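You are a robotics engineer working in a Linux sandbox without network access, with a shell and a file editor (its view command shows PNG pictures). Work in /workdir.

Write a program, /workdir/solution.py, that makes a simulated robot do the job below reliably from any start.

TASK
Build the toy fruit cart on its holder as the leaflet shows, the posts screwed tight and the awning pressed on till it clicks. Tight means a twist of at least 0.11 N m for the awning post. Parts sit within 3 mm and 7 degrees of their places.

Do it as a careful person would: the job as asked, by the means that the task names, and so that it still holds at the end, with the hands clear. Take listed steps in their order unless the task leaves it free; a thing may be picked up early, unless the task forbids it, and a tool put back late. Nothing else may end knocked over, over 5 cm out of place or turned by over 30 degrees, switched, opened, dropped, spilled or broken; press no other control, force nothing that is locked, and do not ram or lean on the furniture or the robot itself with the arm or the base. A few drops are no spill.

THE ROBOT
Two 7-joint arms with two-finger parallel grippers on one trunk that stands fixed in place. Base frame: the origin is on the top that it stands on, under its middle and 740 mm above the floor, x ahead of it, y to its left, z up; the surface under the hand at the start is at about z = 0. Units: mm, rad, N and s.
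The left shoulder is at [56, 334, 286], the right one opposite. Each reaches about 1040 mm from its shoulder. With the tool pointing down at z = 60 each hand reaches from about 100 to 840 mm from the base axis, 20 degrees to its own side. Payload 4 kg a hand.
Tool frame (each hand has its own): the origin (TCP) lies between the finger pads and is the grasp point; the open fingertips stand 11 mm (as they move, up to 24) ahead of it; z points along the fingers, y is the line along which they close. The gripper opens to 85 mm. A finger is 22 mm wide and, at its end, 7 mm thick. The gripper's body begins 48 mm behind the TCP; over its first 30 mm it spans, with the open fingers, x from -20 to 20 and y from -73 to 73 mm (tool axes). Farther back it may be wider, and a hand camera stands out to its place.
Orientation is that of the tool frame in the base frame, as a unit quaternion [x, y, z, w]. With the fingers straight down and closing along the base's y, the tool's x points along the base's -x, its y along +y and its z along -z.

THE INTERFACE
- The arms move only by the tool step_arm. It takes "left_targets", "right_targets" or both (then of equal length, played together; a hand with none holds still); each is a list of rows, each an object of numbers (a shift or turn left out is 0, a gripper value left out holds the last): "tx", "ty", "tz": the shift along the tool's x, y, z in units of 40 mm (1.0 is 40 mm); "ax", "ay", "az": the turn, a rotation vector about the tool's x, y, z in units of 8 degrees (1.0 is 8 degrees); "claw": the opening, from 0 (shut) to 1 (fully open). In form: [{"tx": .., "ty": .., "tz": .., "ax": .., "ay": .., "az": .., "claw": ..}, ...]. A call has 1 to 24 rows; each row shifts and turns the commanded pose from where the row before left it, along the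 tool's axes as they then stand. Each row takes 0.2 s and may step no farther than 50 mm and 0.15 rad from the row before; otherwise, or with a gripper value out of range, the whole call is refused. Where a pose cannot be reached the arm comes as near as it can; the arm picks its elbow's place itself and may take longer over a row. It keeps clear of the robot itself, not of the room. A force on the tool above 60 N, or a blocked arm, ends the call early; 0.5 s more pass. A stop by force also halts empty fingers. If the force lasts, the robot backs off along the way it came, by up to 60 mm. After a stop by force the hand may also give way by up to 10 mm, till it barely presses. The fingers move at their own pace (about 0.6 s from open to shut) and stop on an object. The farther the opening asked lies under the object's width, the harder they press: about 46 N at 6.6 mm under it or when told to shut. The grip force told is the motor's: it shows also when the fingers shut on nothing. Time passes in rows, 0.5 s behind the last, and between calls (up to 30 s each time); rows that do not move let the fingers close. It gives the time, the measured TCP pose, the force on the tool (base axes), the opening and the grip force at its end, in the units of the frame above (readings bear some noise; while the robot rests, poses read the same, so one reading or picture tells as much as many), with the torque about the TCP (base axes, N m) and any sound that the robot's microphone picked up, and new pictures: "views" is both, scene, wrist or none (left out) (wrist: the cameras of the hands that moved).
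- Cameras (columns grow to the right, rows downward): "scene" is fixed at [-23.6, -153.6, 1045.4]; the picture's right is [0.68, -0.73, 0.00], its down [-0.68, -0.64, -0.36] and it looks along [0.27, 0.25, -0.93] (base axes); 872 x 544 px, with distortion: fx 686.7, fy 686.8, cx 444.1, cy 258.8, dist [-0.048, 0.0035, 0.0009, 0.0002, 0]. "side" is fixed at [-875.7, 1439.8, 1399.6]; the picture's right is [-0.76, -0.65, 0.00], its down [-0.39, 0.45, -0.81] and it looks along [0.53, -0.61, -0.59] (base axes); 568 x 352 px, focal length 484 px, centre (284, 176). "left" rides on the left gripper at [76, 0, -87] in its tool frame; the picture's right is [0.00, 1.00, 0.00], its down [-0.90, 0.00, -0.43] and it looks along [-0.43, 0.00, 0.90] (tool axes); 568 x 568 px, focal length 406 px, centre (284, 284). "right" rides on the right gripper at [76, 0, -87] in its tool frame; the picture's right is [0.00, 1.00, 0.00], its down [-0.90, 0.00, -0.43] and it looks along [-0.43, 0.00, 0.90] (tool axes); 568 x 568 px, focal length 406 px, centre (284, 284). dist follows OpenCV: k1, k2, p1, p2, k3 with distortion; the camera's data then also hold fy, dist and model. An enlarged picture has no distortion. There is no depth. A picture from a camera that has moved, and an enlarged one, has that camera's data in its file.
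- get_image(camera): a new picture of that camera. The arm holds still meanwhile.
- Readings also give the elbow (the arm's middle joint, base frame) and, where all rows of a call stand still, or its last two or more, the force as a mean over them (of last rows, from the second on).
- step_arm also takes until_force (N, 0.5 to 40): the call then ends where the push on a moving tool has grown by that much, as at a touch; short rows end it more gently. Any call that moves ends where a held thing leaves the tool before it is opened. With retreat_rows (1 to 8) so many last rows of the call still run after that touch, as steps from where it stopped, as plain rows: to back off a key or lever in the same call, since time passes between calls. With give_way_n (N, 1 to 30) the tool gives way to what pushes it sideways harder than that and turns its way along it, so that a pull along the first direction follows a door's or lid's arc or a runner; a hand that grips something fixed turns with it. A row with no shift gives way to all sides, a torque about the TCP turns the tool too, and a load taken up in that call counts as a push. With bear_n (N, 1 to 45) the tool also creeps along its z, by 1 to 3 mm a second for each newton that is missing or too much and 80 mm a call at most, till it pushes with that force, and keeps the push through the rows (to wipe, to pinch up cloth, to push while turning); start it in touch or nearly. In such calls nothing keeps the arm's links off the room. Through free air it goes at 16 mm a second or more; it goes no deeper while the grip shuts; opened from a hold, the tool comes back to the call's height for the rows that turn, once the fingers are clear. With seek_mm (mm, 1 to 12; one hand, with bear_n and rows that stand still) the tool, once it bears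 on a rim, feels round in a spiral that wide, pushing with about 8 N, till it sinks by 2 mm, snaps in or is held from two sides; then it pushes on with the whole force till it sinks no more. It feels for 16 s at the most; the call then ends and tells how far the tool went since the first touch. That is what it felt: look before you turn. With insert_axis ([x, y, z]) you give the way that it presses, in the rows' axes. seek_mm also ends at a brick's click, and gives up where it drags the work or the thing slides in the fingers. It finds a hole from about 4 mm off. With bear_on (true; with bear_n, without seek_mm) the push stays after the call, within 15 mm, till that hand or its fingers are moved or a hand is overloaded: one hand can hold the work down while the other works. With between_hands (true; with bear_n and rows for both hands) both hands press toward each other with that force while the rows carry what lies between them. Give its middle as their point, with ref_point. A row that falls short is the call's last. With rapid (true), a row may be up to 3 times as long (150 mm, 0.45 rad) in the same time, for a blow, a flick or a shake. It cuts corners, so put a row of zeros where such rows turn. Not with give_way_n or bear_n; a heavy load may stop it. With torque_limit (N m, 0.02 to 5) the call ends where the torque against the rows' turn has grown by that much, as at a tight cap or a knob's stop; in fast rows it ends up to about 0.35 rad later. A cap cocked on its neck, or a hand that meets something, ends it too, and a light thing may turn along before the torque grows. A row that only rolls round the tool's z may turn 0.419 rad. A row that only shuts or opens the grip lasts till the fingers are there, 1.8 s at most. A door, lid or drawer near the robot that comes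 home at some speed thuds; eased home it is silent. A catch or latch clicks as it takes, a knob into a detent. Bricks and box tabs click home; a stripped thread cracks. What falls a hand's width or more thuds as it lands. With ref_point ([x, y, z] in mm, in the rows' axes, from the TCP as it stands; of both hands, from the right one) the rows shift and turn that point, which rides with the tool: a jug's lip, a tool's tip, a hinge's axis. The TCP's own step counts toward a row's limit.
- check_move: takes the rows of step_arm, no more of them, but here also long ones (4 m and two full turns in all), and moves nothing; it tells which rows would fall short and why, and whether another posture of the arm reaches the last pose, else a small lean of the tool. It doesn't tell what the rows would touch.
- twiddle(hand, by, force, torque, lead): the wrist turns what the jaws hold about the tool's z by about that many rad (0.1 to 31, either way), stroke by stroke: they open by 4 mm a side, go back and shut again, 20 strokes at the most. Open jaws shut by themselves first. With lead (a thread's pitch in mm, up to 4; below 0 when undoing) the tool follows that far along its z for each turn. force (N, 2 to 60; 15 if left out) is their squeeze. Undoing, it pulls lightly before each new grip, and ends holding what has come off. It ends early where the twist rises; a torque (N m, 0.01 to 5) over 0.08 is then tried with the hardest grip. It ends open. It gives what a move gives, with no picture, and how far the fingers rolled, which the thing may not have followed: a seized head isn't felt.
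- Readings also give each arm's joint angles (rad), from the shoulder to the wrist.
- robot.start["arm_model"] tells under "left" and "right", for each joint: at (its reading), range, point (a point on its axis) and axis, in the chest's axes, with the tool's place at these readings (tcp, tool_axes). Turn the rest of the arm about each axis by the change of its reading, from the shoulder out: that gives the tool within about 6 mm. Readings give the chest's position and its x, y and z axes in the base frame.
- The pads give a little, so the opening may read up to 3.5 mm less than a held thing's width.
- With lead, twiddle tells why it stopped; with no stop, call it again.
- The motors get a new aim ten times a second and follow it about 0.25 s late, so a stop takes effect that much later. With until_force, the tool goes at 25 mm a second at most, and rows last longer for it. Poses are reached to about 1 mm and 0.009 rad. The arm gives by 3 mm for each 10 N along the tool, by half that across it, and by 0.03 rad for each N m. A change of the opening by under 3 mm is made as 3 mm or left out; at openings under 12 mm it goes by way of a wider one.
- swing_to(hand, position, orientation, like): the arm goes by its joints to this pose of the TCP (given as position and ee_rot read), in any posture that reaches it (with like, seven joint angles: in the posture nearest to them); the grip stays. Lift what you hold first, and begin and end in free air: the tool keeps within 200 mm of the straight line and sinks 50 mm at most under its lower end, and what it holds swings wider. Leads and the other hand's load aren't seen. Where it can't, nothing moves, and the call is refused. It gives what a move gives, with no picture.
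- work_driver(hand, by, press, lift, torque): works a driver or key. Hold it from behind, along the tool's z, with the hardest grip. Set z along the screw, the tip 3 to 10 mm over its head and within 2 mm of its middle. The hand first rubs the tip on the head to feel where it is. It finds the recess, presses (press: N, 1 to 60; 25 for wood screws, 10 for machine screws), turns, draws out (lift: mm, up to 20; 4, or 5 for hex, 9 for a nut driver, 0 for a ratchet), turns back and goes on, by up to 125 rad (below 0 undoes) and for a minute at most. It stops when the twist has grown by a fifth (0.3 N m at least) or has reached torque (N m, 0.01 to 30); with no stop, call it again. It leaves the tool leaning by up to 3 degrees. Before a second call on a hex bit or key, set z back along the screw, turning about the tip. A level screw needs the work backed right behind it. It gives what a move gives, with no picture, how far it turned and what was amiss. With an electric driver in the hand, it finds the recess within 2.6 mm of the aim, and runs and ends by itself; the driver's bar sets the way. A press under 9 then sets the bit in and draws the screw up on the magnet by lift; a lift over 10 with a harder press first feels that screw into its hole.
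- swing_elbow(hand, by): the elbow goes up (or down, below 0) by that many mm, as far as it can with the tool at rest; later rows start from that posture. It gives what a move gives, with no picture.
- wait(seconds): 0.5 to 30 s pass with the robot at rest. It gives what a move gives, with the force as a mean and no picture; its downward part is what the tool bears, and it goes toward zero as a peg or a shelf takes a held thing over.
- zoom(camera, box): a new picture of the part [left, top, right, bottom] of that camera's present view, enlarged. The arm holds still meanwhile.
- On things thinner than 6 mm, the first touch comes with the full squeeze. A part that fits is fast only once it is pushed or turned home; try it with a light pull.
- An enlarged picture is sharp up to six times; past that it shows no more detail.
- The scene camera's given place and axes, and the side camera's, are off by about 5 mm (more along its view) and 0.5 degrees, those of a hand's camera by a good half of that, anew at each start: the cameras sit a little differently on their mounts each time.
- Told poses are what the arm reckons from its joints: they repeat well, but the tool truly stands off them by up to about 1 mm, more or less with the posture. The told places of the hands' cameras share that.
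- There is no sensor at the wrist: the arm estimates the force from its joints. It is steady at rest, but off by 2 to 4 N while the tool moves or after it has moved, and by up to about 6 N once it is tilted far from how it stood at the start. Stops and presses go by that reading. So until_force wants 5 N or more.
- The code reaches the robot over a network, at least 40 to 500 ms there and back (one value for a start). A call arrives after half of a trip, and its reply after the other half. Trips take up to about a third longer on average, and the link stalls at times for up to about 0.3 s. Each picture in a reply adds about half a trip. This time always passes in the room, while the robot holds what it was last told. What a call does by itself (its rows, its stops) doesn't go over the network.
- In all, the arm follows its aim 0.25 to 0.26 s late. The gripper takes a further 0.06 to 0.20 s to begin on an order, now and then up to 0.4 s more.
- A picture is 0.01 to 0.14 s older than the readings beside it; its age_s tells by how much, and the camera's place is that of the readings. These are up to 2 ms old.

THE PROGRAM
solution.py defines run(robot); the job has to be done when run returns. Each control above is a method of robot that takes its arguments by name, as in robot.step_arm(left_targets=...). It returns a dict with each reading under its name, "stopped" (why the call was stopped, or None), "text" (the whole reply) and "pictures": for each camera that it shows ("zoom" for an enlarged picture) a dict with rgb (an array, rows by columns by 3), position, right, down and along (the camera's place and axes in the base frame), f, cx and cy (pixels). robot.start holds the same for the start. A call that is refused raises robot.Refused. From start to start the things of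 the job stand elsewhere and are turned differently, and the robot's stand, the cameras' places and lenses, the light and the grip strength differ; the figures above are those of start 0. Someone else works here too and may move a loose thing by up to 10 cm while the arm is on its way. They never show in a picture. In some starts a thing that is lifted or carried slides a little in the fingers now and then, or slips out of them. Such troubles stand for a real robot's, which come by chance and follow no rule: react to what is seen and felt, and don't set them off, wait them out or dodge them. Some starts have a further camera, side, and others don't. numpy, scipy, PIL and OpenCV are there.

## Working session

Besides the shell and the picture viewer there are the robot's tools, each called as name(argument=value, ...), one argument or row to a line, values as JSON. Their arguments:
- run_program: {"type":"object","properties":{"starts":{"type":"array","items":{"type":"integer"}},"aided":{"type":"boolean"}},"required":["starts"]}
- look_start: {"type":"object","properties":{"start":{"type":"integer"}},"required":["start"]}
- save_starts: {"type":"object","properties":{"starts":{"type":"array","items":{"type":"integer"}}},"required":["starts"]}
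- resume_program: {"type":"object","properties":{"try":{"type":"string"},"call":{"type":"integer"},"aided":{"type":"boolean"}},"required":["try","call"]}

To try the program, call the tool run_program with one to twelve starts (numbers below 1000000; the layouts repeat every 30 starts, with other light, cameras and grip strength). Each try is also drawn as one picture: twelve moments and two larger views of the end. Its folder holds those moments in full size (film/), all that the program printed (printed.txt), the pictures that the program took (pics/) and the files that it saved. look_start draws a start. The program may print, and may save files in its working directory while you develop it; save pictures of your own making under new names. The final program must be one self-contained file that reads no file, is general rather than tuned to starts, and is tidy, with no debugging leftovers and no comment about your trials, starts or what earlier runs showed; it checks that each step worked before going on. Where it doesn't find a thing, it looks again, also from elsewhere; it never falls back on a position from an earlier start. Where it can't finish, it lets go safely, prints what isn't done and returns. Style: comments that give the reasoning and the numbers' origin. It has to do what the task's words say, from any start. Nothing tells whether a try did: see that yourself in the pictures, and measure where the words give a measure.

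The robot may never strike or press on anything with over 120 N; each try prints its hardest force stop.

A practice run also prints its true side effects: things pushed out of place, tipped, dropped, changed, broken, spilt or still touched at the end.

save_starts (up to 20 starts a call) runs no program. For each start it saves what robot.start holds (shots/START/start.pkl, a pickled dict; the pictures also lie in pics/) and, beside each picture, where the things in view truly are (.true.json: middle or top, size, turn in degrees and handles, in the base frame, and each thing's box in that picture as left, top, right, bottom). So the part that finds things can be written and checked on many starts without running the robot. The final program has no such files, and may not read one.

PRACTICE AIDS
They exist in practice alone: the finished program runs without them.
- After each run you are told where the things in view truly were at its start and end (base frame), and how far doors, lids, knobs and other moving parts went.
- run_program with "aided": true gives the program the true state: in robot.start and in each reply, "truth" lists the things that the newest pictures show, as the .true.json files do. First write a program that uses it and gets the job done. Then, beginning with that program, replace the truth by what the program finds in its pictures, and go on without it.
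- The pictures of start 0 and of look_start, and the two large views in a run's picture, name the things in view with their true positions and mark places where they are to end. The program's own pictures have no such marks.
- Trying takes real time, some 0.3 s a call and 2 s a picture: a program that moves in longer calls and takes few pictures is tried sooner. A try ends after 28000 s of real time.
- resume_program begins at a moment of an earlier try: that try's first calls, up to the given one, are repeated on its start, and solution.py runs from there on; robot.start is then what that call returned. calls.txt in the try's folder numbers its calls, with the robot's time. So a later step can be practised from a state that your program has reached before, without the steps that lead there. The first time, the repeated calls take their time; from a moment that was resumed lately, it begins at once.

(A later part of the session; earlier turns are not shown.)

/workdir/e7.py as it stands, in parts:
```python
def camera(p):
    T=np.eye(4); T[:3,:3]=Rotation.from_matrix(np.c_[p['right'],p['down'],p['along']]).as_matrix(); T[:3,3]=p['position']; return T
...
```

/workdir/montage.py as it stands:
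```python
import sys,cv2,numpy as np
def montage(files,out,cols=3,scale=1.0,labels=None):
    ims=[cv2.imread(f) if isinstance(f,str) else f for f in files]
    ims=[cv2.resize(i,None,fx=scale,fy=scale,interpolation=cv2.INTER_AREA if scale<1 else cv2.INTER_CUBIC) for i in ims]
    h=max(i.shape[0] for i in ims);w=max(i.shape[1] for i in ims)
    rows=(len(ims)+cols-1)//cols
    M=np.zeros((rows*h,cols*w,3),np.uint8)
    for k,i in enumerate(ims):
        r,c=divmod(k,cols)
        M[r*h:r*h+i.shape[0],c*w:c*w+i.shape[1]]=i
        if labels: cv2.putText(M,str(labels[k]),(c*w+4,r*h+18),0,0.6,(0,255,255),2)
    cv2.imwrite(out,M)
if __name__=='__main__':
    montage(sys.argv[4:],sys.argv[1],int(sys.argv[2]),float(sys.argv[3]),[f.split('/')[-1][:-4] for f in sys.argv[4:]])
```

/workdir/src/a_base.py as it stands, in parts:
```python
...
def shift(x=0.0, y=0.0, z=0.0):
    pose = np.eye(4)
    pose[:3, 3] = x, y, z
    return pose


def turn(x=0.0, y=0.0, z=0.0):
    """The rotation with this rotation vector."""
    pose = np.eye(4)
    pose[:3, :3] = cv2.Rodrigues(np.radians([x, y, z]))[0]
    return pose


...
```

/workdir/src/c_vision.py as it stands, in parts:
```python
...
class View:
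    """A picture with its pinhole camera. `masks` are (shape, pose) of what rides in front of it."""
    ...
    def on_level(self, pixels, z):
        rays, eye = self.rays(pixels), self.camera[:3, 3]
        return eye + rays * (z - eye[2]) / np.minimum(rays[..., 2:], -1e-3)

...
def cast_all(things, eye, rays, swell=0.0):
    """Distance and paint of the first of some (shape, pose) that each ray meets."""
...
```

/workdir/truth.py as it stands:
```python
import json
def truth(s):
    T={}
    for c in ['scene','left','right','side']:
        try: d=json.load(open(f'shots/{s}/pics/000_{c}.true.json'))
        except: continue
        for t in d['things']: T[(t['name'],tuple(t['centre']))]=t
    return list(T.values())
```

View /workdir/v/sides.png

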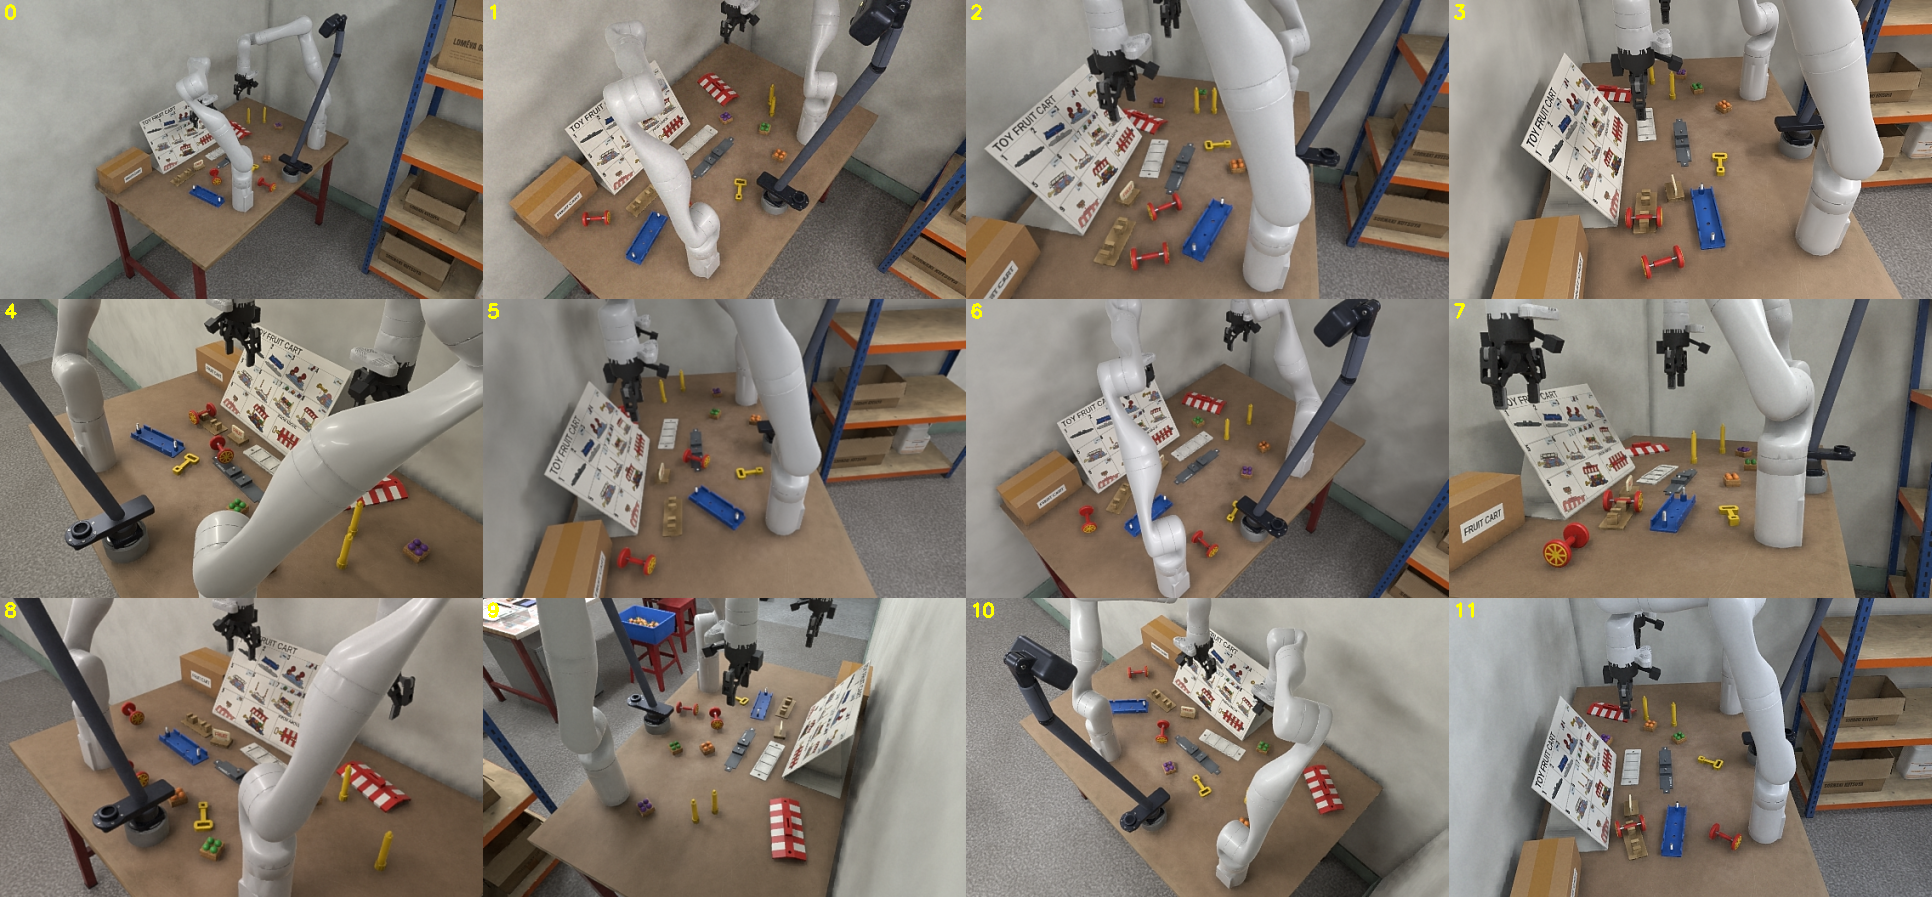

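run_program(
  starts=[1,7,10,18,20,27],
)

```text
start 1: the program ran to its end; ended at 79 s after 27 calls; force stops 0; side effects: none; picture: runs/010_start1/film.png
truly, at the start (base frame, mm): cart chassis middle [265.0, 375.0, 21.0], turned 103.0 degrees; wheel set middle [441.0, 437.0, 25.0], turned -47.0 degrees; wheel set middle [266.0, 188.0, 25.0], turned -133.0 degrees; pull handle middle [128.0, 39.0, 8.0], turned 121.0 degrees; cart deck middle [393.0, -38.0, 5.0], turned -93.0 degrees; purple fruit punnet middle [375.0, -198.0, 15.0], turned -16.0 degrees; orange fruit punnet middle [96.0, -175.0, 15.0], turned 95.0 degrees; green fruit punnet middle [216.0, -250.0, 15.0], turned -158.0 degrees; fruit sign middle [408.0, 110.0, 25.0], turned -107.0 degrees; awning post middle [281.0, -389.0, 55.0], turned -97.0 degrees; awning post middle [241.0, -338.0, 55.0], turned -95.0 degrees; striped awning middle [507.0, -316.0, 18.0], turned -14.0 degrees; leaflet middle [569.0, 120.0, 133.0], turned -90.0 degrees; sign rest middle [408.0, 110.0, 7.0], turned -107.0 degrees; wheel rest middle [375.0, 280.0, 15.0], turned -90.0 degrees; taped carton middle [600.0, 470.0, 55.0], turned -88.0 degrees
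truly, at the end (base frame, mm): cart chassis middle [265.0, 375.0, 21.0], turned 103.0 degrees; wheel set middle [441.0, 437.0, 25.0], turned -47.0 degrees; wheel set middle [266.0, 188.0, 25.0], turned -133.0 degrees; pull handle middle [128.0, 39.0, 8.0], turned 121.0 degrees; cart deck middle [393.0, -38.0, 5.0], turned -93.0 degrees; purple fruit punnet middle [375.0, -198.0, 15.0], turned -16.0 degrees; orange fruit punnet middle [96.0, -175.0, 15.0], turned 95.0 degrees; green fruit punnet middle [216.0, -250.0, 15.0], turned -158.0 degrees; fruit sign middle [408.0, 110.0, 25.0], turned -107.0 degrees; awning post middle [281.0, -389.0, 55.0], turned -97.0 degrees; awning post middle [241.0, -338.0, 55.0], turned -95.0 degrees; striped awning middle [507.0, -316.0, 18.0], turned -14.0 degrees; wheel rest middle [375.0, 280.0, 15.0], turned -90.0 degrees; taped carton middle [600.0, 470.0, 55.0], turned -88.0 degrees; leaflet middle [569.0, 120.0, 133.0], turned -90.0 degrees
left [-0.22  0.03  0.    1.59  0.    1.52 -1.36] [-0.194, 0.031, 0.028, 1.593, -0.003, 1.517, -1.349] [-0.5 -0.3 -0.2] 11.9 None []
right [-0.    0.01  0.    1.61 -0.    1.52 -1.57] [0.195, 0.007, 0.201, 1.618, 0.0, 1.515, -1.562] [-0.5  0.5  0. ] 23.9 None []
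left [ 0.59  0.03  0.    1.66 -0.    1.45 -0.59] [0.525, 0.03, -0.061, 1.66, 0.002, 1.452, -0.585] [-0.2 -0.1  0. ] 27.8 None []
left [0.59 0.03 0.   1.66 0.   1.45 0.98] [0.478, 0.033, -0.106, 1.656, 0.0, 1.454, 0.988] [ 0.2 -0.1 -0.1] 33.5 None []
left [0.87 0.36 0.   1.82 0.   0.96 0.7 ] [0.866, 0.36, -0.003, 1.824, -0.002, 0.96, 0.705] [ 0.2 -0.2 -0.4] 36.1 None []
left [ 0.94  0.36  0.    1.81 -0.    0.96 -0.94] [0.934, 0.363, -0.003, 1.817, 0.0, 0.96, -0.937] [ 0.1  0.4 -0.2] 42.0 None []
left [ 0.93  0.42  0.    1.72 -0.    1.   -2.5 ] [0.949, 0.421, 0.026, 1.723, -0.007, 1.0, -2.491] [ 0.2 -0.1 -0.4] 47.6 None []
left [-0.22  0.03  0.    1.59  0.    1.52 -1.36] [-0.054, 0.024, 0.171, 1.599, -0.003, 1.515, -1.344] [-0.2  0.   0.5] 52.0 None []
right [ 0.59  0.03  0.    1.66 -0.    1.45 -0.59] [0.473, 0.031, -0.12, 1.656, 0.007, 1.454, -0.595] [-0.2  0.4  0.4] 55.7 None []
right [ 0.59  0.03  0.    1.66 -0.    1.45  0.98] [0.428, 0.033, -0.166, 1.656, 0.01, 1.452, 0.977] [-0.3 -0.1 -0.6] 61.3 None []
right [0.87 0.36 0.   1.83 0.   0.96 0.7 ] [0.873, 0.358, 0.003, 1.824, 0.0, 0.96, 0.698] [-0.2 -0.3  0.1] 63.9 None []
right [ 0.94  0.36  0.    1.81 -0.    0.96 -0.94] [0.955, 0.363, 0.024, 1.817, -0.014, 0.962, -0.923] [ 0.3 -0.1 -0.3] 69.8 None []
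right [ 0.93  0.42  0.    1.72 -0.    1.   -2.5 ] [0.942, 0.419, 0.017, 1.726, -0.007, 0.995, -2.489] [-0.3  0.   0.3] 75.4 None []
right [-0.    0.01  0.    1.61 -0.    1.52 -1.57] [0.145, 0.009, 0.154, 1.618, -0.003, 1.513, -1.557] [ 0.1 -0.1 -0.4] 79.3 None []

start 7: the program ran to its end; ended at 69 s after 27 calls; force stops 0; side effects: none; picture: runs/010_start7/film.png
truly, at the start (base frame, mm): cart chassis middle [292.0, 271.0, 21.0], turned -88.0 degrees; wheel set middle [422.0, 505.0, 25.0], turned 4.0 degrees; wheel set middle [412.0, 282.0, 26.0], turned -81.0 degrees; pull handle middle [167.0, 255.0, 8.0], turned 109.0 degrees; cart deck middle [430.0, -15.0, 5.0], turned -95.0 degrees; purple fruit punnet middle [215.0, -308.0, 15.0], turned 56.0 degrees; orange fruit punnet middle [203.0, 22.0, 15.0], turned -158.0 degrees; green fruit punnet middle [171.0, -146.0, 15.0], turned 8.0 degrees; fruit sign middle [444.0, 172.0, 25.0], turned -77.0 degrees; awning post middle [361.0, -169.0, 55.0], turned -110.0 degrees; awning post middle [295.0, -330.0, 55.0], turned -56.0 degrees; striped awning middle [586.0, -271.0, 18.0], turned 47.0 degrees; taped carton middle [650.0, 520.0, 55.0], turned -88.0 degrees; wheel rest middle [407.0, 318.0, 15.0], turned -81.0 degrees; sign rest middle [444.0, 172.0, 7.0], turned -77.0 degrees; leaflet middle [614.0, 155.0, 133.0], turned -89.0 degrees
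truly, at the end (base frame, mm): cart chassis middle [292.0, 271.0, 21.0], turned -88.0 degrees; wheel set middle [422.0, 505.0, 25.0], turned 4.0 degrees; wheel set middle [412.0, 282.0, 26.0], turned -81.0 degrees; pull handle middle [167.0, 255.0, 8.0], turned 109.0 degrees; cart deck middle [430.0, -15.0, 5.0], turned -95.0 degrees; purple fruit punnet middle [215.0, -308.0, 15.0], turned 56.0 degrees; orange fruit punnet middle [203.0, 22.0, 15.0], turned -158.0 degrees; green fruit punnet middle [171.0, -146.0, 15.0], turned 8.0 degrees; fruit sign middle [444.0, 172.0, 25.0], turned -77.0 degrees; awning post middle [361.0, -169.0, 55.0], turned -110.0 degrees; awning post middle [295.0, -330.0, 55.0], turned -56.0 degrees; striped awning middle [586.0, -271.0, 18.0], turned 47.0 degrees; wheel rest middle [407.0, 318.0, 15.0], turned -81.0 degrees; taped carton middle [650.0, 520.0, 55.0], turned -88.0 degrees; sign rest middle [444.0, 172.0, 7.0], turned -77.0 degrees; leaflet middle [614.0, 155.0, 133.0], turned -89.0 degrees
left [-0.22  0.03  0.    1.59  0.    1.52 -1.36] [-0.07, 0.024, 0.155, 1.599, -0.005, 1.517, -1.344] [-0.8 -0.4  0.6] 4.1 None []
right [-0.    0.01  0.    1.61 -0.    1.52 -1.57] [0.169, 0.01, 0.178, 1.614, -0.005, 1.518, -1.557] [-0.2  0.4  0.1] 16.1 None []
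left [ 0.59  0.03  0.    1.66 -0.    1.45 -0.59] [0.33, 0.038, -0.264, 1.651, 0.007, 1.456, -0.593] [-0.5 -0.4  0.2] 19.6 None []
left [0.59 0.03 0.   1.66 0.   1.45 0.98] [0.532, 0.033, -0.054, 1.658, 0.003, 1.456, 0.984] [-0.4  0.2 -0.4] 25.1 None []
left [0.87 0.36 0.   1.83 0.   0.96 0.7 ] [0.878, 0.361, 0.007, 1.822, -0.002, 0.965, 0.702] [-0.3 -0.3 -0.3] 27.5 None []
left [ 0.94  0.36  0.    1.81  0.    0.96 -0.94] [0.941, 0.365, 0.003, 1.815, -0.003, 0.962, -0.932] [ 0.1 -0.1 -0.2] 33.2 None []
left [ 0.93  0.42  0.    1.72 -0.    1.   -2.5 ] [0.941, 0.419, 0.016, 1.724, -0.003, 0.997, -2.494] [ 0.2  0.2 -0.1] 38.7 None []
left [-0.22  0.03  0.    1.59  0.    1.52 -1.36] [-0.105, 0.028, 0.122, 1.597, -0.005, 1.515, -1.344] [-0.1  0.5  0. ] 42.9 None []
right [ 0.59  0.03  0.    1.66 -0.    1.45 -0.59] [0.447, 0.033, -0.143, 1.656, 0.005, 1.452, -0.588] [ 0.1 -0.4  0. ] 46.5 None []
right [ 0.59  0.03  0.    1.66 -0.    1.45  0.98] [0.403, 0.035, -0.19, 1.655, 0.01, 1.454, 0.977] [ 0.3 -0.5 -0.1] 52.0 None []
right [0.87 0.36 0.   1.83 0.   0.96 0.7 ] [0.878, 0.36, 0.012, 1.824, -0.01, 0.962, 0.709] [-0.4  0.5 -0.7] 54.4 None []
right [ 0.94  0.36  0.    1.81 -0.    0.96 -0.94] [0.929, 0.363, -0.016, 1.815, 0.009, 0.962, -0.946] [-0.1  0.1  0. ] 60.1 None []
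right [ 0.93  0.42  0.    1.72 -0.    1.   -2.5 ] [0.937, 0.421, 0.009, 1.724, 0.0, 0.997, -2.498] [-0.3  0.3 -0.3] 65.5 None []
right [-0.    0.01  0.    1.61 -0.    1.52 -1.57] [0.133, 0.009, 0.138, 1.616, 0.0, 1.515, -1.562] [-0.1  0.   0.3] 69.2 None []

start 10: the program ran to its end; ended at 81 s after 27 calls; force stops 0; side effects: none; picture: runs/010_start10/film.png
truly, at the start (base frame, mm): cart chassis middle [243.0, 457.0, 21.0], turned 138.0 degrees; wheel set middle [398.0, 560.0, 25.0], turned 51.0 degrees; wheel set middle [262.0, 242.0, 25.0], turned 134.0 degrees; pull handle middle [208.0, -30.0, 8.0], turned 77.0 degrees; cart deck middle [396.0, 43.0, 5.0], turned -79.0 degrees; purple fruit punnet middle [174.0, 107.0, 15.0], turned -22.0 degrees; orange fruit punnet middle [201.0, -245.0, 15.0], turned -81.0 degrees; green fruit punnet middle [495.0, -84.0, 15.0], turned 17.0 degrees; fruit sign middle [406.0, 247.0, 25.0], turned -57.0 degrees; awning post middle [284.0, -193.0, 55.0], turned -76.0 degrees; awning post middle [469.0, -217.0, 55.0], turned -120.0 degrees; striped awning middle [518.0, -355.0, 18.0], turned -122.0 degrees; leaflet middle [565.0, 208.0, 133.0], turned -91.0 degrees; sign rest middle [406.0, 247.0, 7.0], turned -57.0 degrees; wheel rest middle [375.0, 380.0, 15.0], turned -90.0 degrees
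truly, at the end (base frame, mm): cart chassis middle [243.0, 457.0, 21.0], turned 138.0 degrees; wheel set middle [398.0, 560.0, 25.0], turned 51.0 degrees; wheel set middle [262.0, 242.0, 25.0], turned 134.0 degrees; pull handle middle [208.0, -30.0, 8.0], turned 77.0 degrees; cart deck middle [396.0, 43.0, 5.0], turned -79.0 degrees; purple fruit punnet middle [174.0, 107.0, 15.0], turned -22.0 degrees; orange fruit punnet middle [201.0, -245.0, 15.0], turned -81.0 degrees; green fruit punnet middle [495.0, -84.0, 15.0], turned 17.0 degrees; fruit sign middle [406.0, 247.0, 25.0], turned -57.0 degrees; awning post middle [284.0, -193.0, 55.0], turned -76.0 degrees; awning post middle [469.0, -217.0, 55.0], turned -120.0 degrees; striped awning middle [518.0, -355.0, 18.0], turned -122.0 degrees; wheel rest middle [375.0, 380.0, 15.0], turned -90.0 degrees; leaflet middle [565.0, 208.0, 133.0], turned -91.0 degrees; sign rest middle [406.0, 247.0, 7.0], turned -57.0 degrees; taped carton middle [600.0, 570.0, 55.0], turned -88.0 degrees
left [-0.22  0.03  0.    1.59  0.    1.52 -1.36] [-0.244, 0.035, -0.024, 1.59, -0.002, 1.52, -1.346] [-0.1  0.3 -0.1] 12.1 None []
right [-0.    0.01  0.    1.61 -0.    1.52 -1.57] [-0.017, 0.016, -0.012, 1.609, 0.0, 1.517, -1.562] [ 0.5 -0.3  0.2] 24.4 None []
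left [ 0.59  0.03  0.    1.66 -0.    1.45 -0.59] [0.483, 0.033, -0.11, 1.655, 0.007, 1.454, -0.593] [-0.2 -0.6 -0.1] 28.5 None []
left [0.59 0.03 0.   1.66 0.   1.45 0.98] [0.435, 0.033, -0.152, 1.656, 0.003, 1.45, 0.979] [0.3 0.1 0. ] 34.2 None []
left [0.87 0.36 0.   1.83 0.   0.96 0.7 ] [0.859, 0.361, -0.014, 1.82, 0.003, 0.962, 0.7] [ 0.3 -0.5 -0.2] 36.8 None []
left [ 0.94  0.36  0.    1.81 -0.    0.96 -0.94] [0.942, 0.363, 0.01, 1.817, -0.009, 0.96, -0.922] [ 0.6  0.7 -0.4] 42.8 None []
left [ 0.93  0.42  0.    1.72 -0.    1.   -2.5 ] [0.939, 0.421, 0.014, 1.724, -0.007, 0.997, -2.489] [-0.1  0.3 -0.3] 48.5 None []
left [-0.22  0.03  0.    1.59  0.    1.52 -1.36] [-0.063, 0.028, 0.168, 1.595, -0.005, 1.518, -1.339] [-0.4  0.5  0.3] 53.0 None []
right [ 0.59  0.03  0.    1.66 -0.    1.45 -0.59] [0.548, 0.031, -0.038, 1.656, 0.002, 1.454, -0.585] [0.  0.1 0.1] 56.7 None []
right [ 0.59  0.03  0.    1.66 -0.    1.45  0.98] [0.496, 0.031, -0.089, 1.658, 0.0, 1.452, 0.986] [-0.2  0.   0. ] 62.4 None []
right [0.87 0.36 0.   1.83 0.   0.96 0.7 ] [0.867, 0.358, 0.0, 1.826, -0.002, 0.958, 0.705] [-0.1 -0.3 -0.1] 65.1 None []
right [ 0.94  0.36  0.    1.81 -0.    0.96 -0.94] [0.953, 0.363, 0.021, 1.817, -0.01, 0.96, -0.929] [ 0.4 -0.1 -0.3] 71.0 None []
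right [ 0.93  0.42  0.    1.72 -0.    1.   -2.5 ] [0.939, 0.421, 0.012, 1.724, -0.003, 0.997, -2.498] [-0.4  0.1 -0.3] 76.7 None []
right [-0.    0.01  0.    1.61 -0.    1.52 -1.57] [0.166, 0.009, 0.173, 1.616, -0.002, 1.515, -1.564] [0.5 0.1 0.2] 80.6 None []

start 18: the program ran to its end; ended at 77 s after 27 calls; force stops 0; side effects: none; picture: runs/010_start18/film.png
truly, at the start (base frame, mm): cart chassis middle [230.0, 287.0, 21.0], turned -21.0 degrees; wheel set middle [425.0, 393.0, 25.0], turned -77.0 degrees; wheel set middle [319.0, 77.0, 25.0], turned 20.0 degrees; pull handle middle [308.0, -195.0, 8.0], turned 1.0 degrees; cart deck middle [422.0, -52.0, 5.0], turned -93.0 degrees; purple fruit punnet middle [67.0, -173.0, 15.0], turned -157.0 degrees; orange fruit punnet middle [178.0, -29.0, 15.0], turned 122.0 degrees; green fruit punnet middle [214.0, -377.0, 15.0], turned -50.0 degrees; fruit sign middle [416.0, 89.0, 25.0], turned -87.0 degrees; awning post middle [294.0, -402.0, 55.0], turned -75.0 degrees; awning post middle [358.0, -327.0, 55.0], turned -117.0 degrees; striped awning middle [507.0, -312.0, 18.0], turned 13.0 degrees; leaflet middle [569.0, 120.0, 133.0], turned -90.0 degrees; sign rest middle [416.0, 89.0, 7.0], turned -87.0 degrees
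truly, at the end (base frame, mm): cart chassis middle [230.0, 287.0, 21.0], turned -21.0 degrees; wheel set middle [425.0, 393.0, 25.0], turned -77.0 degrees; wheel set middle [319.0, 77.0, 25.0], turned 20.0 degrees; pull handle middle [308.0, -195.0, 8.0], turned 1.0 degrees; cart deck middle [422.0, -52.0, 5.0], turned -93.0 degrees; purple fruit punnet middle [67.0, -173.0, 15.0], turned -157.0 degrees; orange fruit punnet middle [178.0, -29.0, 15.0], turned 122.0 degrees; green fruit punnet middle [214.0, -377.0, 15.0], turned -50.0 degrees; fruit sign middle [416.0, 89.0, 25.0], turned -87.0 degrees; awning post middle [294.0, -402.0, 55.0], turned -75.0 degrees; awning post middle [358.0, -327.0, 55.0], turned -117.0 degrees; striped awning middle [507.0, -312.0, 18.0], turned 13.0 degrees; wheel rest middle [375.0, 280.0, 15.0], turned -90.0 degrees; taped carton middle [600.0, 470.0, 55.0], turned -88.0 degrees; leaflet middle [569.0, 120.0, 133.0], turned -90.0 degrees
left [-0.22  0.03  0.    1.59  0.    1.52 -1.36] [-0.089, 0.031, 0.134, 1.593, -0.002, 1.52, -1.342] [0.2 0.  0.2] 11.8 None []
right [-0.    0.01  0.    1.61 -0.    1.52 -1.57] [-0.157, 0.021, -0.161, 1.606, 0.005, 1.517, -1.573] [ 0.5  0.  -0.1] 24.6 None []
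left [ 0.59  0.03  0.    1.66 -0.    1.45 -0.59] [0.316, 0.04, -0.284, 1.649, 0.014, 1.457, -0.604] [-0.7  0.1  0.4] 27.9 None []
left [0.59 0.03 0.   1.66 0.   1.45 0.98] [0.52, 0.031, -0.065, 1.658, 0.002, 1.454, 0.984] [-0.2  0.  -0.5] 33.4 None []
left [0.87 0.36 0.   1.82 0.   0.96 0.7 ] [0.864, 0.36, -0.007, 1.822, 0.003, 0.962, 0.696] [ 0.2 -0.3 -0.2] 35.7 None []
left [ 0.94  0.36  0.    1.81 -0.    0.96 -0.94] [0.944, 0.363, 0.012, 1.815, -0.009, 0.962, -0.927] [ 0.1 -0.1  0. ] 41.4 None []
left [ 0.93  0.42  0.    1.72 -0.    1.   -2.5 ] [0.941, 0.419, 0.014, 1.726, -0.003, 0.997, -2.492] [-0.3  0.3 -0.4] 46.8 None []
left [-0.22  0.03  0.    1.59  0.    1.52 -1.36] [-0.084, 0.028, 0.141, 1.597, -0.003, 1.517, -1.347] [0.2 0.4 0.5] 51.0 None []
right [ 0.59  0.03  0.    1.66 -0.    1.45 -0.59] [0.435, 0.035, -0.157, 1.653, 0.007, 1.456, -0.595] [ 0.2 -0.1  0.1] 54.6 None []
right [ 0.59  0.03  0.    1.66 -0.    1.45  0.98] [0.387, 0.037, -0.204, 1.655, 0.007, 1.452, 0.976] [ 0.   0.2 -0.3] 60.0 None []
right [ 0.87  0.36  0.    1.83 -0.    0.96  0.7 ] [0.871, 0.358, 0.0, 1.827, 0.002, 0.958, 0.698] [-0.7 -0.1 -0.2] 62.3 None []
right [ 0.94  0.36  0.    1.81 -0.    0.96 -0.94] [0.955, 0.363, 0.023, 1.817, -0.01, 0.96, -0.925] [-0.2 -0.3 -0.3] 67.9 None []
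right [ 0.93  0.42  0.    1.72 -0.    1.   -2.5 ] [0.935, 0.419, 0.007, 1.724, -0.002, 0.997, -2.501] [-0.2  0.   0. ] 73.3 None []
right [-0.    0.01  0.    1.61 -0.    1.52 -1.57] [0.089, 0.009, 0.098, 1.616, -0.002, 1.515, -1.567] [-0.6 -0.5  0. ] 76.9 None []

start 20: the program ran to its end; ended at 80 s after 27 calls; force stops 0; side effects: none; picture: runs/010_start20/film.png
truly, at the start (base frame, mm): cart chassis middle [302.0, 328.0, 21.0], turned -93.0 degrees; wheel set middle [198.0, 331.0, 25.0], turned 129.0 degrees; wheel set middle [372.0, 141.0, 27.0], turned -30.0 degrees; pull handle middle [196.0, 38.0, 8.0], turned -174.0 degrees; cart deck middle [431.0, -59.0, 5.0], turned -83.0 degrees; purple fruit punnet middle [211.0, -51.0, 15.0], turned -23.0 degrees; orange fruit punnet middle [572.0, -132.0, 15.0], turned -175.0 degrees; green fruit punnet middle [294.0, -119.0, 15.0], turned 27.0 degrees; fruit sign middle [462.0, 133.0, 25.0], turned -110.0 degrees; awning post middle [331.0, -344.0, 55.0], turned -96.0 degrees; awning post middle [443.0, -287.0, 55.0], turned -105.0 degrees; striped awning middle [601.0, -298.0, 18.0], turned 133.0 degrees; leaflet middle [611.0, 157.0, 133.0], turned -90.0 degrees; sign rest middle [462.0, 133.0, 7.0], turned -110.0 degrees; wheel rest middle [425.0, 330.0, 15.0], turned -90.0 degrees
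truly, at the end (base frame, mm): cart chassis middle [302.0, 328.0, 21.0], turned -93.0 degrees; wheel set middle [198.0, 331.0, 25.0], turned 129.0 degrees; wheel set middle [372.0, 141.0, 27.0], turned -30.0 degrees; pull handle middle [196.0, 38.0, 8.0], turned -174.0 degrees; cart deck middle [431.0, -59.0, 5.0], turned -83.0 degrees; purple fruit punnet middle [211.0, -51.0, 15.0], turned -23.0 degrees; orange fruit punnet middle [572.0, -132.0, 15.0], turned -175.0 degrees; green fruit punnet middle [294.0, -119.0, 15.0], turned 27.0 degrees; fruit sign middle [462.0, 133.0, 25.0], turned -110.0 degrees; awning post middle [331.0, -344.0, 55.0], turned -96.0 degrees; awning post middle [443.0, -287.0, 55.0], turned -105.0 degrees; striped awning middle [601.0, -298.0, 18.0], turned 133.0 degrees; wheel rest middle [425.0, 330.0, 15.0], turned -90.0 degrees; taped carton middle [650.0, 520.0, 55.0], turned -88.0 degrees; leaflet middle [611.0, 157.0, 133.0], turned -90.0 degrees
left [-0.22  0.03  0.    1.59 -0.    1.52 -1.36] [-0.154, 0.031, 0.068, 1.593, -0.002, 1.518, -1.347] [0.1 0.1 0.1] 12.1 None []
right [-0.    0.01  0.    1.61 -0.    1.52 -1.57] [-0.126, 0.017, -0.124, 1.607, 0.002, 1.517, -1.567] [-0.2  0.2  0. ] 24.7 None []
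left [ 0.59  0.03  0.    1.66 -0.    1.45 -0.59] [0.539, 0.031, -0.049, 1.658, 0.005, 1.454, -0.588] [-0.3  0.  -0.7] 28.6 None []
left [0.59 0.03 0.   1.66 0.   1.45 0.98] [0.49, 0.033, -0.098, 1.656, 0.003, 1.456, 0.981] [-0.1  0.4 -0.3] 34.3 None []
left [0.87 0.36 0.   1.82 0.   0.96 0.7 ] [0.866, 0.361, -0.007, 1.82, 0.003, 0.965, 0.693] [-0.2 -0.3 -0.2] 36.8 None []
left [ 0.94  0.36  0.    1.81 -0.    0.96 -0.94] [0.949, 0.363, 0.017, 1.817, -0.01, 0.96, -0.93] [-0.1 -0.1 -0.2] 42.7 None []
left [ 0.93  0.42  0.    1.72 -0.    1.   -2.5 ] [0.942, 0.421, 0.017, 1.724, -0.005, 0.997, -2.494] [ 0.3  0.2 -0.4] 48.3 None []
left [-0.22  0.03  0.    1.59 -0.    1.52 -1.36] [-0.106, 0.026, 0.119, 1.597, -0.003, 1.515, -1.346] [-0.3  0.2  0.4] 52.8 None []
right [ 0.59  0.03  0.    1.66 -0.    1.45 -0.59] [0.442, 0.033, -0.145, 1.656, 0.002, 1.454, -0.586] [-0.3  0.2  0.2] 56.5 None []
right [0.59 0.03 0.   1.66 0.   1.45 0.98] [0.4, 0.035, -0.194, 1.655, 0.009, 1.454, 0.981] [-0.1 -0.3  0.2] 62.2 None []
right [ 0.87  0.36  0.    1.83 -0.    0.96  0.7 ] [0.871, 0.358, 0.003, 1.826, -0.003, 0.96, 0.705] [ 0.2 -0.6  0.1] 64.8 None []
right [ 0.94  0.36  0.    1.81 -0.    0.96 -0.94] [0.93, 0.365, -0.009, 1.815, 0.002, 0.96, -0.942] [-0.1  0.1 -0.5] 70.7 None []
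right [ 0.93  0.42  0.    1.72 -0.    1.   -2.5 ] [0.937, 0.419, 0.01, 1.724, -0.003, 0.997, -2.492] [ 0.3 -0.2  0.1] 76.3 None []
right [-0.    0.01  0.    1.61 -0.    1.52 -1.57] [0.15, 0.007, 0.157, 1.616, -0.002, 1.515, -1.566] [-0.5 -0.6  0.4] 80.1 None []

start 27: the program ran to its end; ended at 85 s after 27 calls; force stops 0; side effects: none; picture: runs/010_start27/film.png
truly, at the start (base frame, mm): cart chassis middle [172.0, 404.0, 21.0], turned 104.0 degrees; wheel set middle [159.0, 210.0, 25.0], turned 29.0 degrees; wheel set middle [305.0, 410.0, 26.0], turned -96.0 degrees; pull handle middle [116.0, 28.0, 8.0], turned 113.0 degrees; cart deck middle [374.0, 89.0, 5.0], turned -90.0 degrees; purple fruit punnet middle [178.0, -314.0, 15.0], turned 91.0 degrees; orange fruit punnet middle [356.0, -304.0, 15.0], turned 12.0 degrees; green fruit punnet middle [54.0, -203.0, 15.0], turned -13.0 degrees; fruit sign middle [317.0, 302.0, 25.0], turned -74.0 degrees; awning post middle [229.0, -197.0, 55.0], turned -100.0 degrees; awning post middle [324.0, -150.0, 55.0], turned -101.0 degrees; striped awning middle [498.0, -163.0, 18.0], turned 39.0 degrees; leaflet middle [519.0, 270.0, 133.0], turned -90.0 degrees; sign rest middle [317.0, 302.0, 7.0], turned -74.0 degrees; wheel rest middle [308.0, 446.0, 15.0], turned -96.0 degrees
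truly, at the end (base frame, mm): cart chassis middle [172.0, 404.0, 21.0], turned 104.0 degrees; wheel set middle [159.0, 210.0, 25.0], turned 29.0 degrees; wheel set middle [305.0, 410.0, 26.0], turned -96.0 degrees; pull handle middle [116.0, 28.0, 8.0], turned 113.0 degrees; cart deck middle [374.0, 89.0, 5.0], turned -90.0 degrees; purple fruit punnet middle [178.0, -314.0, 15.0], turned 91.0 degrees; orange fruit punnet middle [356.0, -304.0, 15.0], turned 12.0 degrees; green fruit punnet middle [54.0, -203.0, 15.0], turned -13.0 degrees; fruit sign middle [317.0, 302.0, 25.0], turned -74.0 degrees; awning post middle [229.0, -197.0, 55.0], turned -100.0 degrees; awning post middle [324.0, -150.0, 55.0], turned -101.0 degrees; striped awning middle [498.0, -163.0, 18.0], turned 39.0 degrees; leaflet middle [519.0, 270.0, 133.0], turned -90.0 degrees; wheel rest middle [308.0, 446.0, 15.0], turned -96.0 degrees; sign rest middle [317.0, 302.0, 7.0], turned -74.0 degrees; taped carton middle [550.0, 620.0, 55.0], turned -88.0 degrees
left [-0.22  0.03  0.    1.59  0.    1.52 -1.36] [-0.34, 0.037, -0.124, 1.588, 0.002, 1.517, -1.354] [ 0.1 -0.2 -0.1] 12.3 None []
right [-0.    0.01  0.    1.61 -0.    1.52 -1.57] [-0.141, 0.019, -0.145, 1.604, 0.009, 1.518, -1.576] [-0.1  0.4  0.3] 24.8 None []
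left [ 0.59  0.03  0.    1.66 -0.    1.45 -0.59] [0.332, 0.04, -0.272, 1.649, 0.017, 1.456, -0.607] [-0.2 -0.7  0.1] 29.5 None []
left [0.59 0.03 0.   1.66 0.   1.45 0.98] [0.522, 0.028, -0.065, 1.66, 0.002, 1.45, 0.983] [-0.2  0.  -0.1] 35.5 None []
left [0.87 0.36 0.   1.83 0.   0.96 0.7 ] [0.86, 0.356, -0.014, 1.826, 0.007, 0.956, 0.691] [-0.3 -0.2  0. ] 38.6 None []
left [ 0.94  0.36  0.    1.81 -0.    0.96 -0.94] [0.951, 0.363, 0.017, 1.817, -0.007, 0.96, -0.932] [-0.4 -0.  -0.2] 44.8 None []
left [ 0.93  0.42  0.    1.72 -0.    1.   -2.5 ] [0.925, 0.421, -0.007, 1.723, 0.005, 0.997, -2.501] [-0.2 -0.2 -0.1] 50.8 None []
left [-0.22  0.03  0.    1.59  0.    1.52 -1.36] [-0.098, 0.026, 0.127, 1.597, -0.002, 1.517, -1.344] [-0.5  0.3  0.4] 55.6 None []
right [ 0.59  0.03  0.    1.66 -0.    1.45 -0.59] [0.473, 0.033, -0.115, 1.655, 0.002, 1.456, -0.59] [-0.6  0.5  0.6] 59.5 None []
right [0.59 0.03 0.   1.66 0.   1.45 0.98] [0.428, 0.031, -0.164, 1.658, 0.009, 1.45, 0.979] [ 0.1 -0.5 -0.4] 65.4 None []
right [0.87 0.36 0.   1.83 0.   0.96 0.7 ] [0.848, 0.36, -0.028, 1.822, 0.01, 0.962, 0.693] [-0.1  0.1  0.2] 68.3 None []
right [ 0.94  0.36  0.    1.81 -0.    0.96 -0.94] [0.942, 0.363, 0.007, 1.817, -0.003, 0.96, -0.932] [-0.4 -0.1 -0.5] 74.5 None []
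right [ 0.93  0.42  0.    1.72 -0.    1.   -2.5 ] [0.948, 0.421, 0.026, 1.723, -0.01, 0.998, -2.485] [ 0.   0.3 -0.2] 80.5 None []
right [-0.    0.01  0.    1.61 -0.    1.52 -1.57] [0.166, 0.007, 0.171, 1.616, -0.002, 1.515, -1.56] [-0.3  0.4  0.4] 84.6 None []
```

```bash
ls /workdir/runs
```

```text
003_start0
004_start0
005_start0
006_start0
007_start0
008_start3
009_start13
010_start1
010_start10
010_start18
010_start20
010_start27
010_start7
```

```bash
cd /workdir && cat > dev.py <<'E'
import os
os.environ['OMP_NUM_THREADS']='1'; os.environ['OPENBLAS_NUM_THREADS']='1'
import glob,pickle,time,sys,re,json
for _p in sorted(glob.glob('/workdir/src/*.py')): exec(compile(open(_p).read(),_p,'exec'))
from truth import truth
from montage import montage
np.set_printoptions(precision=2,suppress=True,linewidth=180)
NAMES={'cart chassis':'chassis','wheel set':'wheels','pull handle':'handle','cart deck':'deck','purple fruit punnet':'purple','orange fruit punnet':'orange','green fruit punnet':'green','fruit sign':'sign','awning post':'post','striped awning':'awning','sign rest':'sign rest','wheel rest':'wheel rest','leaflet':'leaflet','taped carton':'carton'}
def tpose(t):
    n=NAMES[t['name']]; x,y,z=t['centre']; P=shift(x,y,0)@turn(z=t.get('yaw') or 0)
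    if n=='handle': P=P@shift(33)
    if n=='wheels': P=P@shift(z=z-0.5)
    if n=='sign': P=P@shift(z=4)
    return n,P
def tthings(s): return [tpose(t) for t in truth(s%30)]
def told(p):
    T=np.eye(4); T[:3,:3]=Rotation.from_matrix(np.c_[p['right'],p['down'],p['along']]).as_matrix(); T[:3,3]=p['position']; return T
def toolpose(r,h):
    T=np.eye(4); T[:3,:3]=Rotation.from_quat(r[h+'_ee_rot']).as_matrix(); T[:3,3]=r[h+'_position']; return T
SURVEYS={int(d.split('start')[1]):d for d in sorted(glob.glob('/workdir/runs/009_*')+glob.glob('/workdir/runs/010_*'))}
def load(s,n): return pickle.load(open(f'{SURVEYS[s]}/{n}.pkl','rb'))
def bgr(im): return np.ascontiguousarray(np.clip(im,0,255).astype(np.uint8)[...,::-1])
E
cat > t1.py <<'E'
from dev import *
D={}
for s in SURVEYS:
    th=[(SHAPES[n],P) for n,P in tthings(s) if n in SHAPES]
    for n in ['left_back','left_out','left_park','right_back','right_out','right_park','left_c1','right_c1','scene']:
        p,r=load(s,n); v=View(p,told(p))
        w,h=v.size; g=np.stack(np.meshgrid(np.arange(1,w,2)+.5,np.arange(1,h,2)+.5),-1)
        rays=v.rays(g.reshape(-1,2)); far,paint=cast_all(th,v.camera[:3,3],rays); paint=paint.reshape(g.shape[:2])
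        rgb=v.rgb[1::2,1::2][:g.shape[0],:g.shape[1]]
        q=v.on_level(g,0); ok=np.ones(g.shape[:2],bool)
        if n!='scene': ok&=~((g[...,1]>340)&(np.abs(g[...,0]-284)>120))
        tab=ok&(paint=='')&(q[...,0]>100)&(q[...,0]<430)&(np.abs(q[...,1])<500)
        ref=np.median(rgb[tab],0)
        print(s,n,ref,(ref/ref[1])[[0,2]],end=' | ' if n!='scene' else '\n') if n in('left_back','left_c1','right_back','right_park','scene') else 0
        if n=='scene': continue
        D.setdefault('table',[]).append((rgb[tab]/ref)[::20])
        for k in set(paint.ravel())-{''}:
            m=cv2.erode((paint==k).astype(np.uint8),np.ones((3,3)))>0
            D.setdefault(k,[]).append(rgb[m&ok]/ref)
D={k:np.vstack(v) for k,v in D.items()}
pickle.dump(D,open('v/colours.pkl','wb'))
for k,v in D.items():
    L=np.log(v+0.05); a=L[:,0]-L[:,1]; b=L[:,2]-L[:,1]; l=np.log(v.max(1))
    print(k,len(v),'rgb',np.median(v,0),'r/g',np.percentile(a,[10,50,90]),'b/g',np.percentile(b,[10,50,90]),'l',np.percentile(v.mean(1),[10,50,90]))
E
python3 t1.py
```

```text
13 left_back [143.21 116.03  93.93] [1.23 0.81] | 13 right_back [146.94 125.29 100.23] [1.17 0.8 ] | 13 right_park [143.67 120.92  96.59] [1.19 0.8 ] | 13 left_c1 [136.49 110.24  87.2 ] [1.24 0.79] | 13 scene [126.22 101.92  80.24] [1.24 0.79]
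1 left_back [137.68 111.73  91.37] [1.23 0.82] | 1 right_back [153.68 128.38 104.2 ] [1.2  0.81] | 1 right_park [145.79 119.94  96.38] [1.22 0.8 ] | 1 left_c1 [135.27 108.87  91.42] [1.24 0.84] | 1 scene [131.57 108.74  88.66] [1.21 0.82]
10 left_back [147.01 123.24 103.52] [1.19 0.84] | 10 right_back [151.29 122.93  98.45] [1.23 0.8 ] | 10 right_park [147.96 120.09  96.68] [1.23 0.81] | 10 left_c1 [151.41 127.11 105.99] [1.19 0.83] | 10 scene [129.79 106.4   86.03] [1.22 0.81]
18 left_back [149.11 128.71 107.67] [1.16 0.84] | 18 right_back [125.96 108.53  92.42] [1.16 0.85] | 18 right_park [130.72 114.09  96.37] [1.15 0.84] | 18 left_c1 [144.25 123.23 104.9 ] [1.17 0.85] | 18 scene [124.39 108.49  93.74] [1.15 0.86]
20 left_back [139.38 116.38  94.37] [1.2  0.81] | 20 right_back [144.31 118.79  97.18] [1.21 0.82] | 20 right_park [154.61 128.27 104.3 ] [1.21 0.81] | 20 left_c1 [146.81 121.46  98.97] [1.21 0.81] | 20 scene [131.54 109.24  92.32] [1.2  0.85]
27 left_back [116.55 100.45  86.32] [1.16 0.86] | 27 right_back [138.51 119.32  99.73] [1.16 0.84] | 27 right_park [136.82 116.61  98.31] [1.17 0.84] | 27 left_c1 [120.28 104.45  89.17] [1.15 0.85] | 27 scene [129.94 108.54  90.42] [1.2  0.83]
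7 left_back [152.81 127.26 102.79] [1.2  0.81] | 7 right_back [168.72 140.58 111.83] [1.2 0.8] | 7 right_park [138.34 114.33  89.41] [1.21 0.78] | 7 left_c1 [139.34 115.51  95.49] [1.21 0.83] | 7 scene [130.7  108.32  86.52] [1.21 0.8 ]
table 91616 rgb [1. 1. 1.] r/g [-0.04 -0.    0.02] b/g [-0.05 -0.    0.07] l [0.77 1.   1.2 ]
yellow 22113 rgb [1.22 1.19 0.37] r/g [-0.07  0.03  0.1 ] b/g [-1.47 -1.01 -0.39] l [0.49 0.93 1.47]
steel 416 rgb [0.83 0.93 1.13] r/g [-0.19 -0.14  0.52] b/g [0.05 0.16 0.23] l [0.48 0.95 1.51]
purple 2200 rgb [0.63 0.47 1.14] r/g [0.15 0.28 0.34] b/g [0.63 0.84 0.91] l [0.45 0.75 1.11]
blue 36603 rgb [0.43 0.76 1.54] r/g [-0.74 -0.5  -0.32] b/g [0.48 0.66 0.8 ] l [0.52 0.92 1.2 ]
spokes 2790 rgb [0.82 0.64 0.22] r/g [0.08 0.21 0.79] b/g [-1.19 -0.89 -0.5 ] l [0.35 0.56 0.8 ]
crate 8479 rgb [0.81 0.71 0.53] r/g [0.06 0.13 0.19] b/g [-0.38 -0.29 -0.11] l [0.46 0.69 0.99]
red 41729 rgb [1.2  0.43 0.47] r/g [0.6  0.95 1.06] b/g [-0.02  0.08  0.14] l [0.44 0.7  0.96]
tan 31679 rgb [0.98 0.97 0.83] r/g [-0.02  0.01  0.06] b/g [-0.21 -0.15 -0.07] l [0.54 0.93 1.17]
white 158597 rgb [1.46 1.72 1.97] r/g [-0.17 -0.16 -0.14] b/g [0.1  0.14 0.17] l [1.23 1.71 1.92]
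cream 2837 rgb [1.4  1.5  1.45] r/g [-0.13 -0.08  0.07] b/g [-0.08 -0.03  0.01] l [1.   1.45 1.79]
green 2294 rgb [0.42 1.01 0.56] r/g [-0.92 -0.83 -0.52] b/g [-0.67 -0.56 -0.37] l [0.41 0.66 0.97]
orange 2359 rgb [1.41 1.   0.58] r/g [0.22 0.33 0.44] b/g [-0.64 -0.5  -0.3 ] l [0.67 1.   1.27]
```

```bash
cd /workdir && cat > t2.py <<'E'
from dev import *
# grey of the holder, by hand-picked boxes
p,r=load(13,'right_c1'); rgb=p['rgb'].astype(float)
def feat(c,ref): L=np.log(c/ref+0.05); return np.c_[L[:,0]-L[:,1],L[:,2]-L[:,1],np.log((c/ref).mean(1))]
for s in SURVEYS:
  for n in ('right_c1','left_c0'):
    p,r=load(s,n); v=View(p,told(p)); c=v.rgb.reshape(-1,3)
    br=(c[:,0]/c[:,1]>1.1)&(c[:,0]/c[:,1]<1.35)&(c[:,2]/c[:,1]>0.72)&(c[:,2]/c[:,1]<0.92)
    ref=np.median(c[br],0); F=feat(c,ref)
    g=(F[:,0]<-0.17)&(F[:,0]>-0.4)&(F[:,1]>0.18)&(F[:,1]<0.42)&(F[:,2]<0.2)&(F[:,2]>-0.7)
    k=v.rgb[420:500,20:70].reshape(-1,3)
    print(s,n,ref,br.mean().round(2),'grey',g.sum(),np.percentile(F[g],[10,50,90],axis=0).T.ravel(),'black',np.percentile(feat(k,ref),[50],axis=0).ravel())
E
python3 t2.py
```

```text
13 right_c1 [143.67 121.49  96.13] 0.68 grey 9819 [-0.2  -0.19 -0.18  0.22  0.23  0.24 -0.27  0.01  0.08] black [-0.1   0.11 -1.04]
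13 left_c0 [132.43 106.99  85.25] 0.6 grey 15671 [-0.22 -0.21 -0.19  0.21  0.22  0.23 -0.37 -0.04  0.04] black [-0.09  0.12 -1.24]
1 right_c1 [171.08 143.55 118.12] 0.69 grey 15065 [-0.19 -0.18 -0.17  0.2   0.21  0.22 -0.31 -0.11 -0.03] black [-0.07  0.07 -1.18]
1 left_c0 [136.21 110.74  89.2 ] 0.7 grey 18136 [-0.21 -0.2  -0.19  0.21  0.22  0.23 -0.41 -0.11 -0.02] black [-0.06  0.09 -1.39]
10 right_c1 [163.8  133.85 108.54] 0.74 grey 16482 [-0.2  -0.19 -0.18  0.22  0.23  0.23 -0.29 -0.03  0.03] black [-0.09  0.1  -1.13]
10 left_c0 [147.44 123.83 101.71] 0.65 grey 13000 [-0.21 -0.2  -0.19  0.22  0.23  0.24 -0.33 -0.06  0.06] black [-0.08  0.07 -1.47]
18 right_c1 [137.1  121.3  105.11] 0.68 grey 13478 [-0.19 -0.19 -0.18  0.2   0.2   0.21 -0.44 -0.18 -0.12] black [-0.08  0.07 -1.21]
18 left_c0 [138.65 120.31 101.08] 0.56 grey 16793 [-0.21 -0.2  -0.19  0.2   0.21  0.21 -0.46 -0.18 -0.12] black [-0.07  0.06 -1.41]
20 right_c1 [143.59 119.11  97.89] 0.72 grey 17398 [-0.21 -0.2  -0.18  0.2   0.22  0.23 -0.43 -0.12 -0.07] black [-0.07  0.07 -1.29]
20 left_c0 [138.68 115.71  93.42] 0.67 grey 15601 [-0.22 -0.2  -0.19  0.2   0.21  0.23 -0.43 -0.15 -0.1 ] black [-0.09  0.07 -1.42]
27 right_c1 [147.97 127.46 107.87] 0.69 grey 11616 [-0.2  -0.19 -0.18  0.21  0.22  0.23 -0.28  0.08  0.13] black [-0.1   0.12 -1.02]
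27 left_c0 [114.01  98.93  84.81] 0.64 grey 11132 [-0.22 -0.2  -0.19  0.21  0.22  0.23 -0.29  0.01  0.15] black [-0.07  0.1  -1.39]
7 right_c1 [178.8  150.72 120.76] 0.74 grey 18823 [-0.19 -0.18 -0.17  0.2   0.21  0.21 -0.38 -0.13 -0.06] black [-0.06  0.06 -1.3 ]
7 left_c0 [151.95 127.15 101.95] 0.7 grey 17903 [-0.21 -0.19 -0.18  0.19  0.21  0.22 -0.39 -0.18 -0.02] black [-0.07  0.08 -1.32]
```

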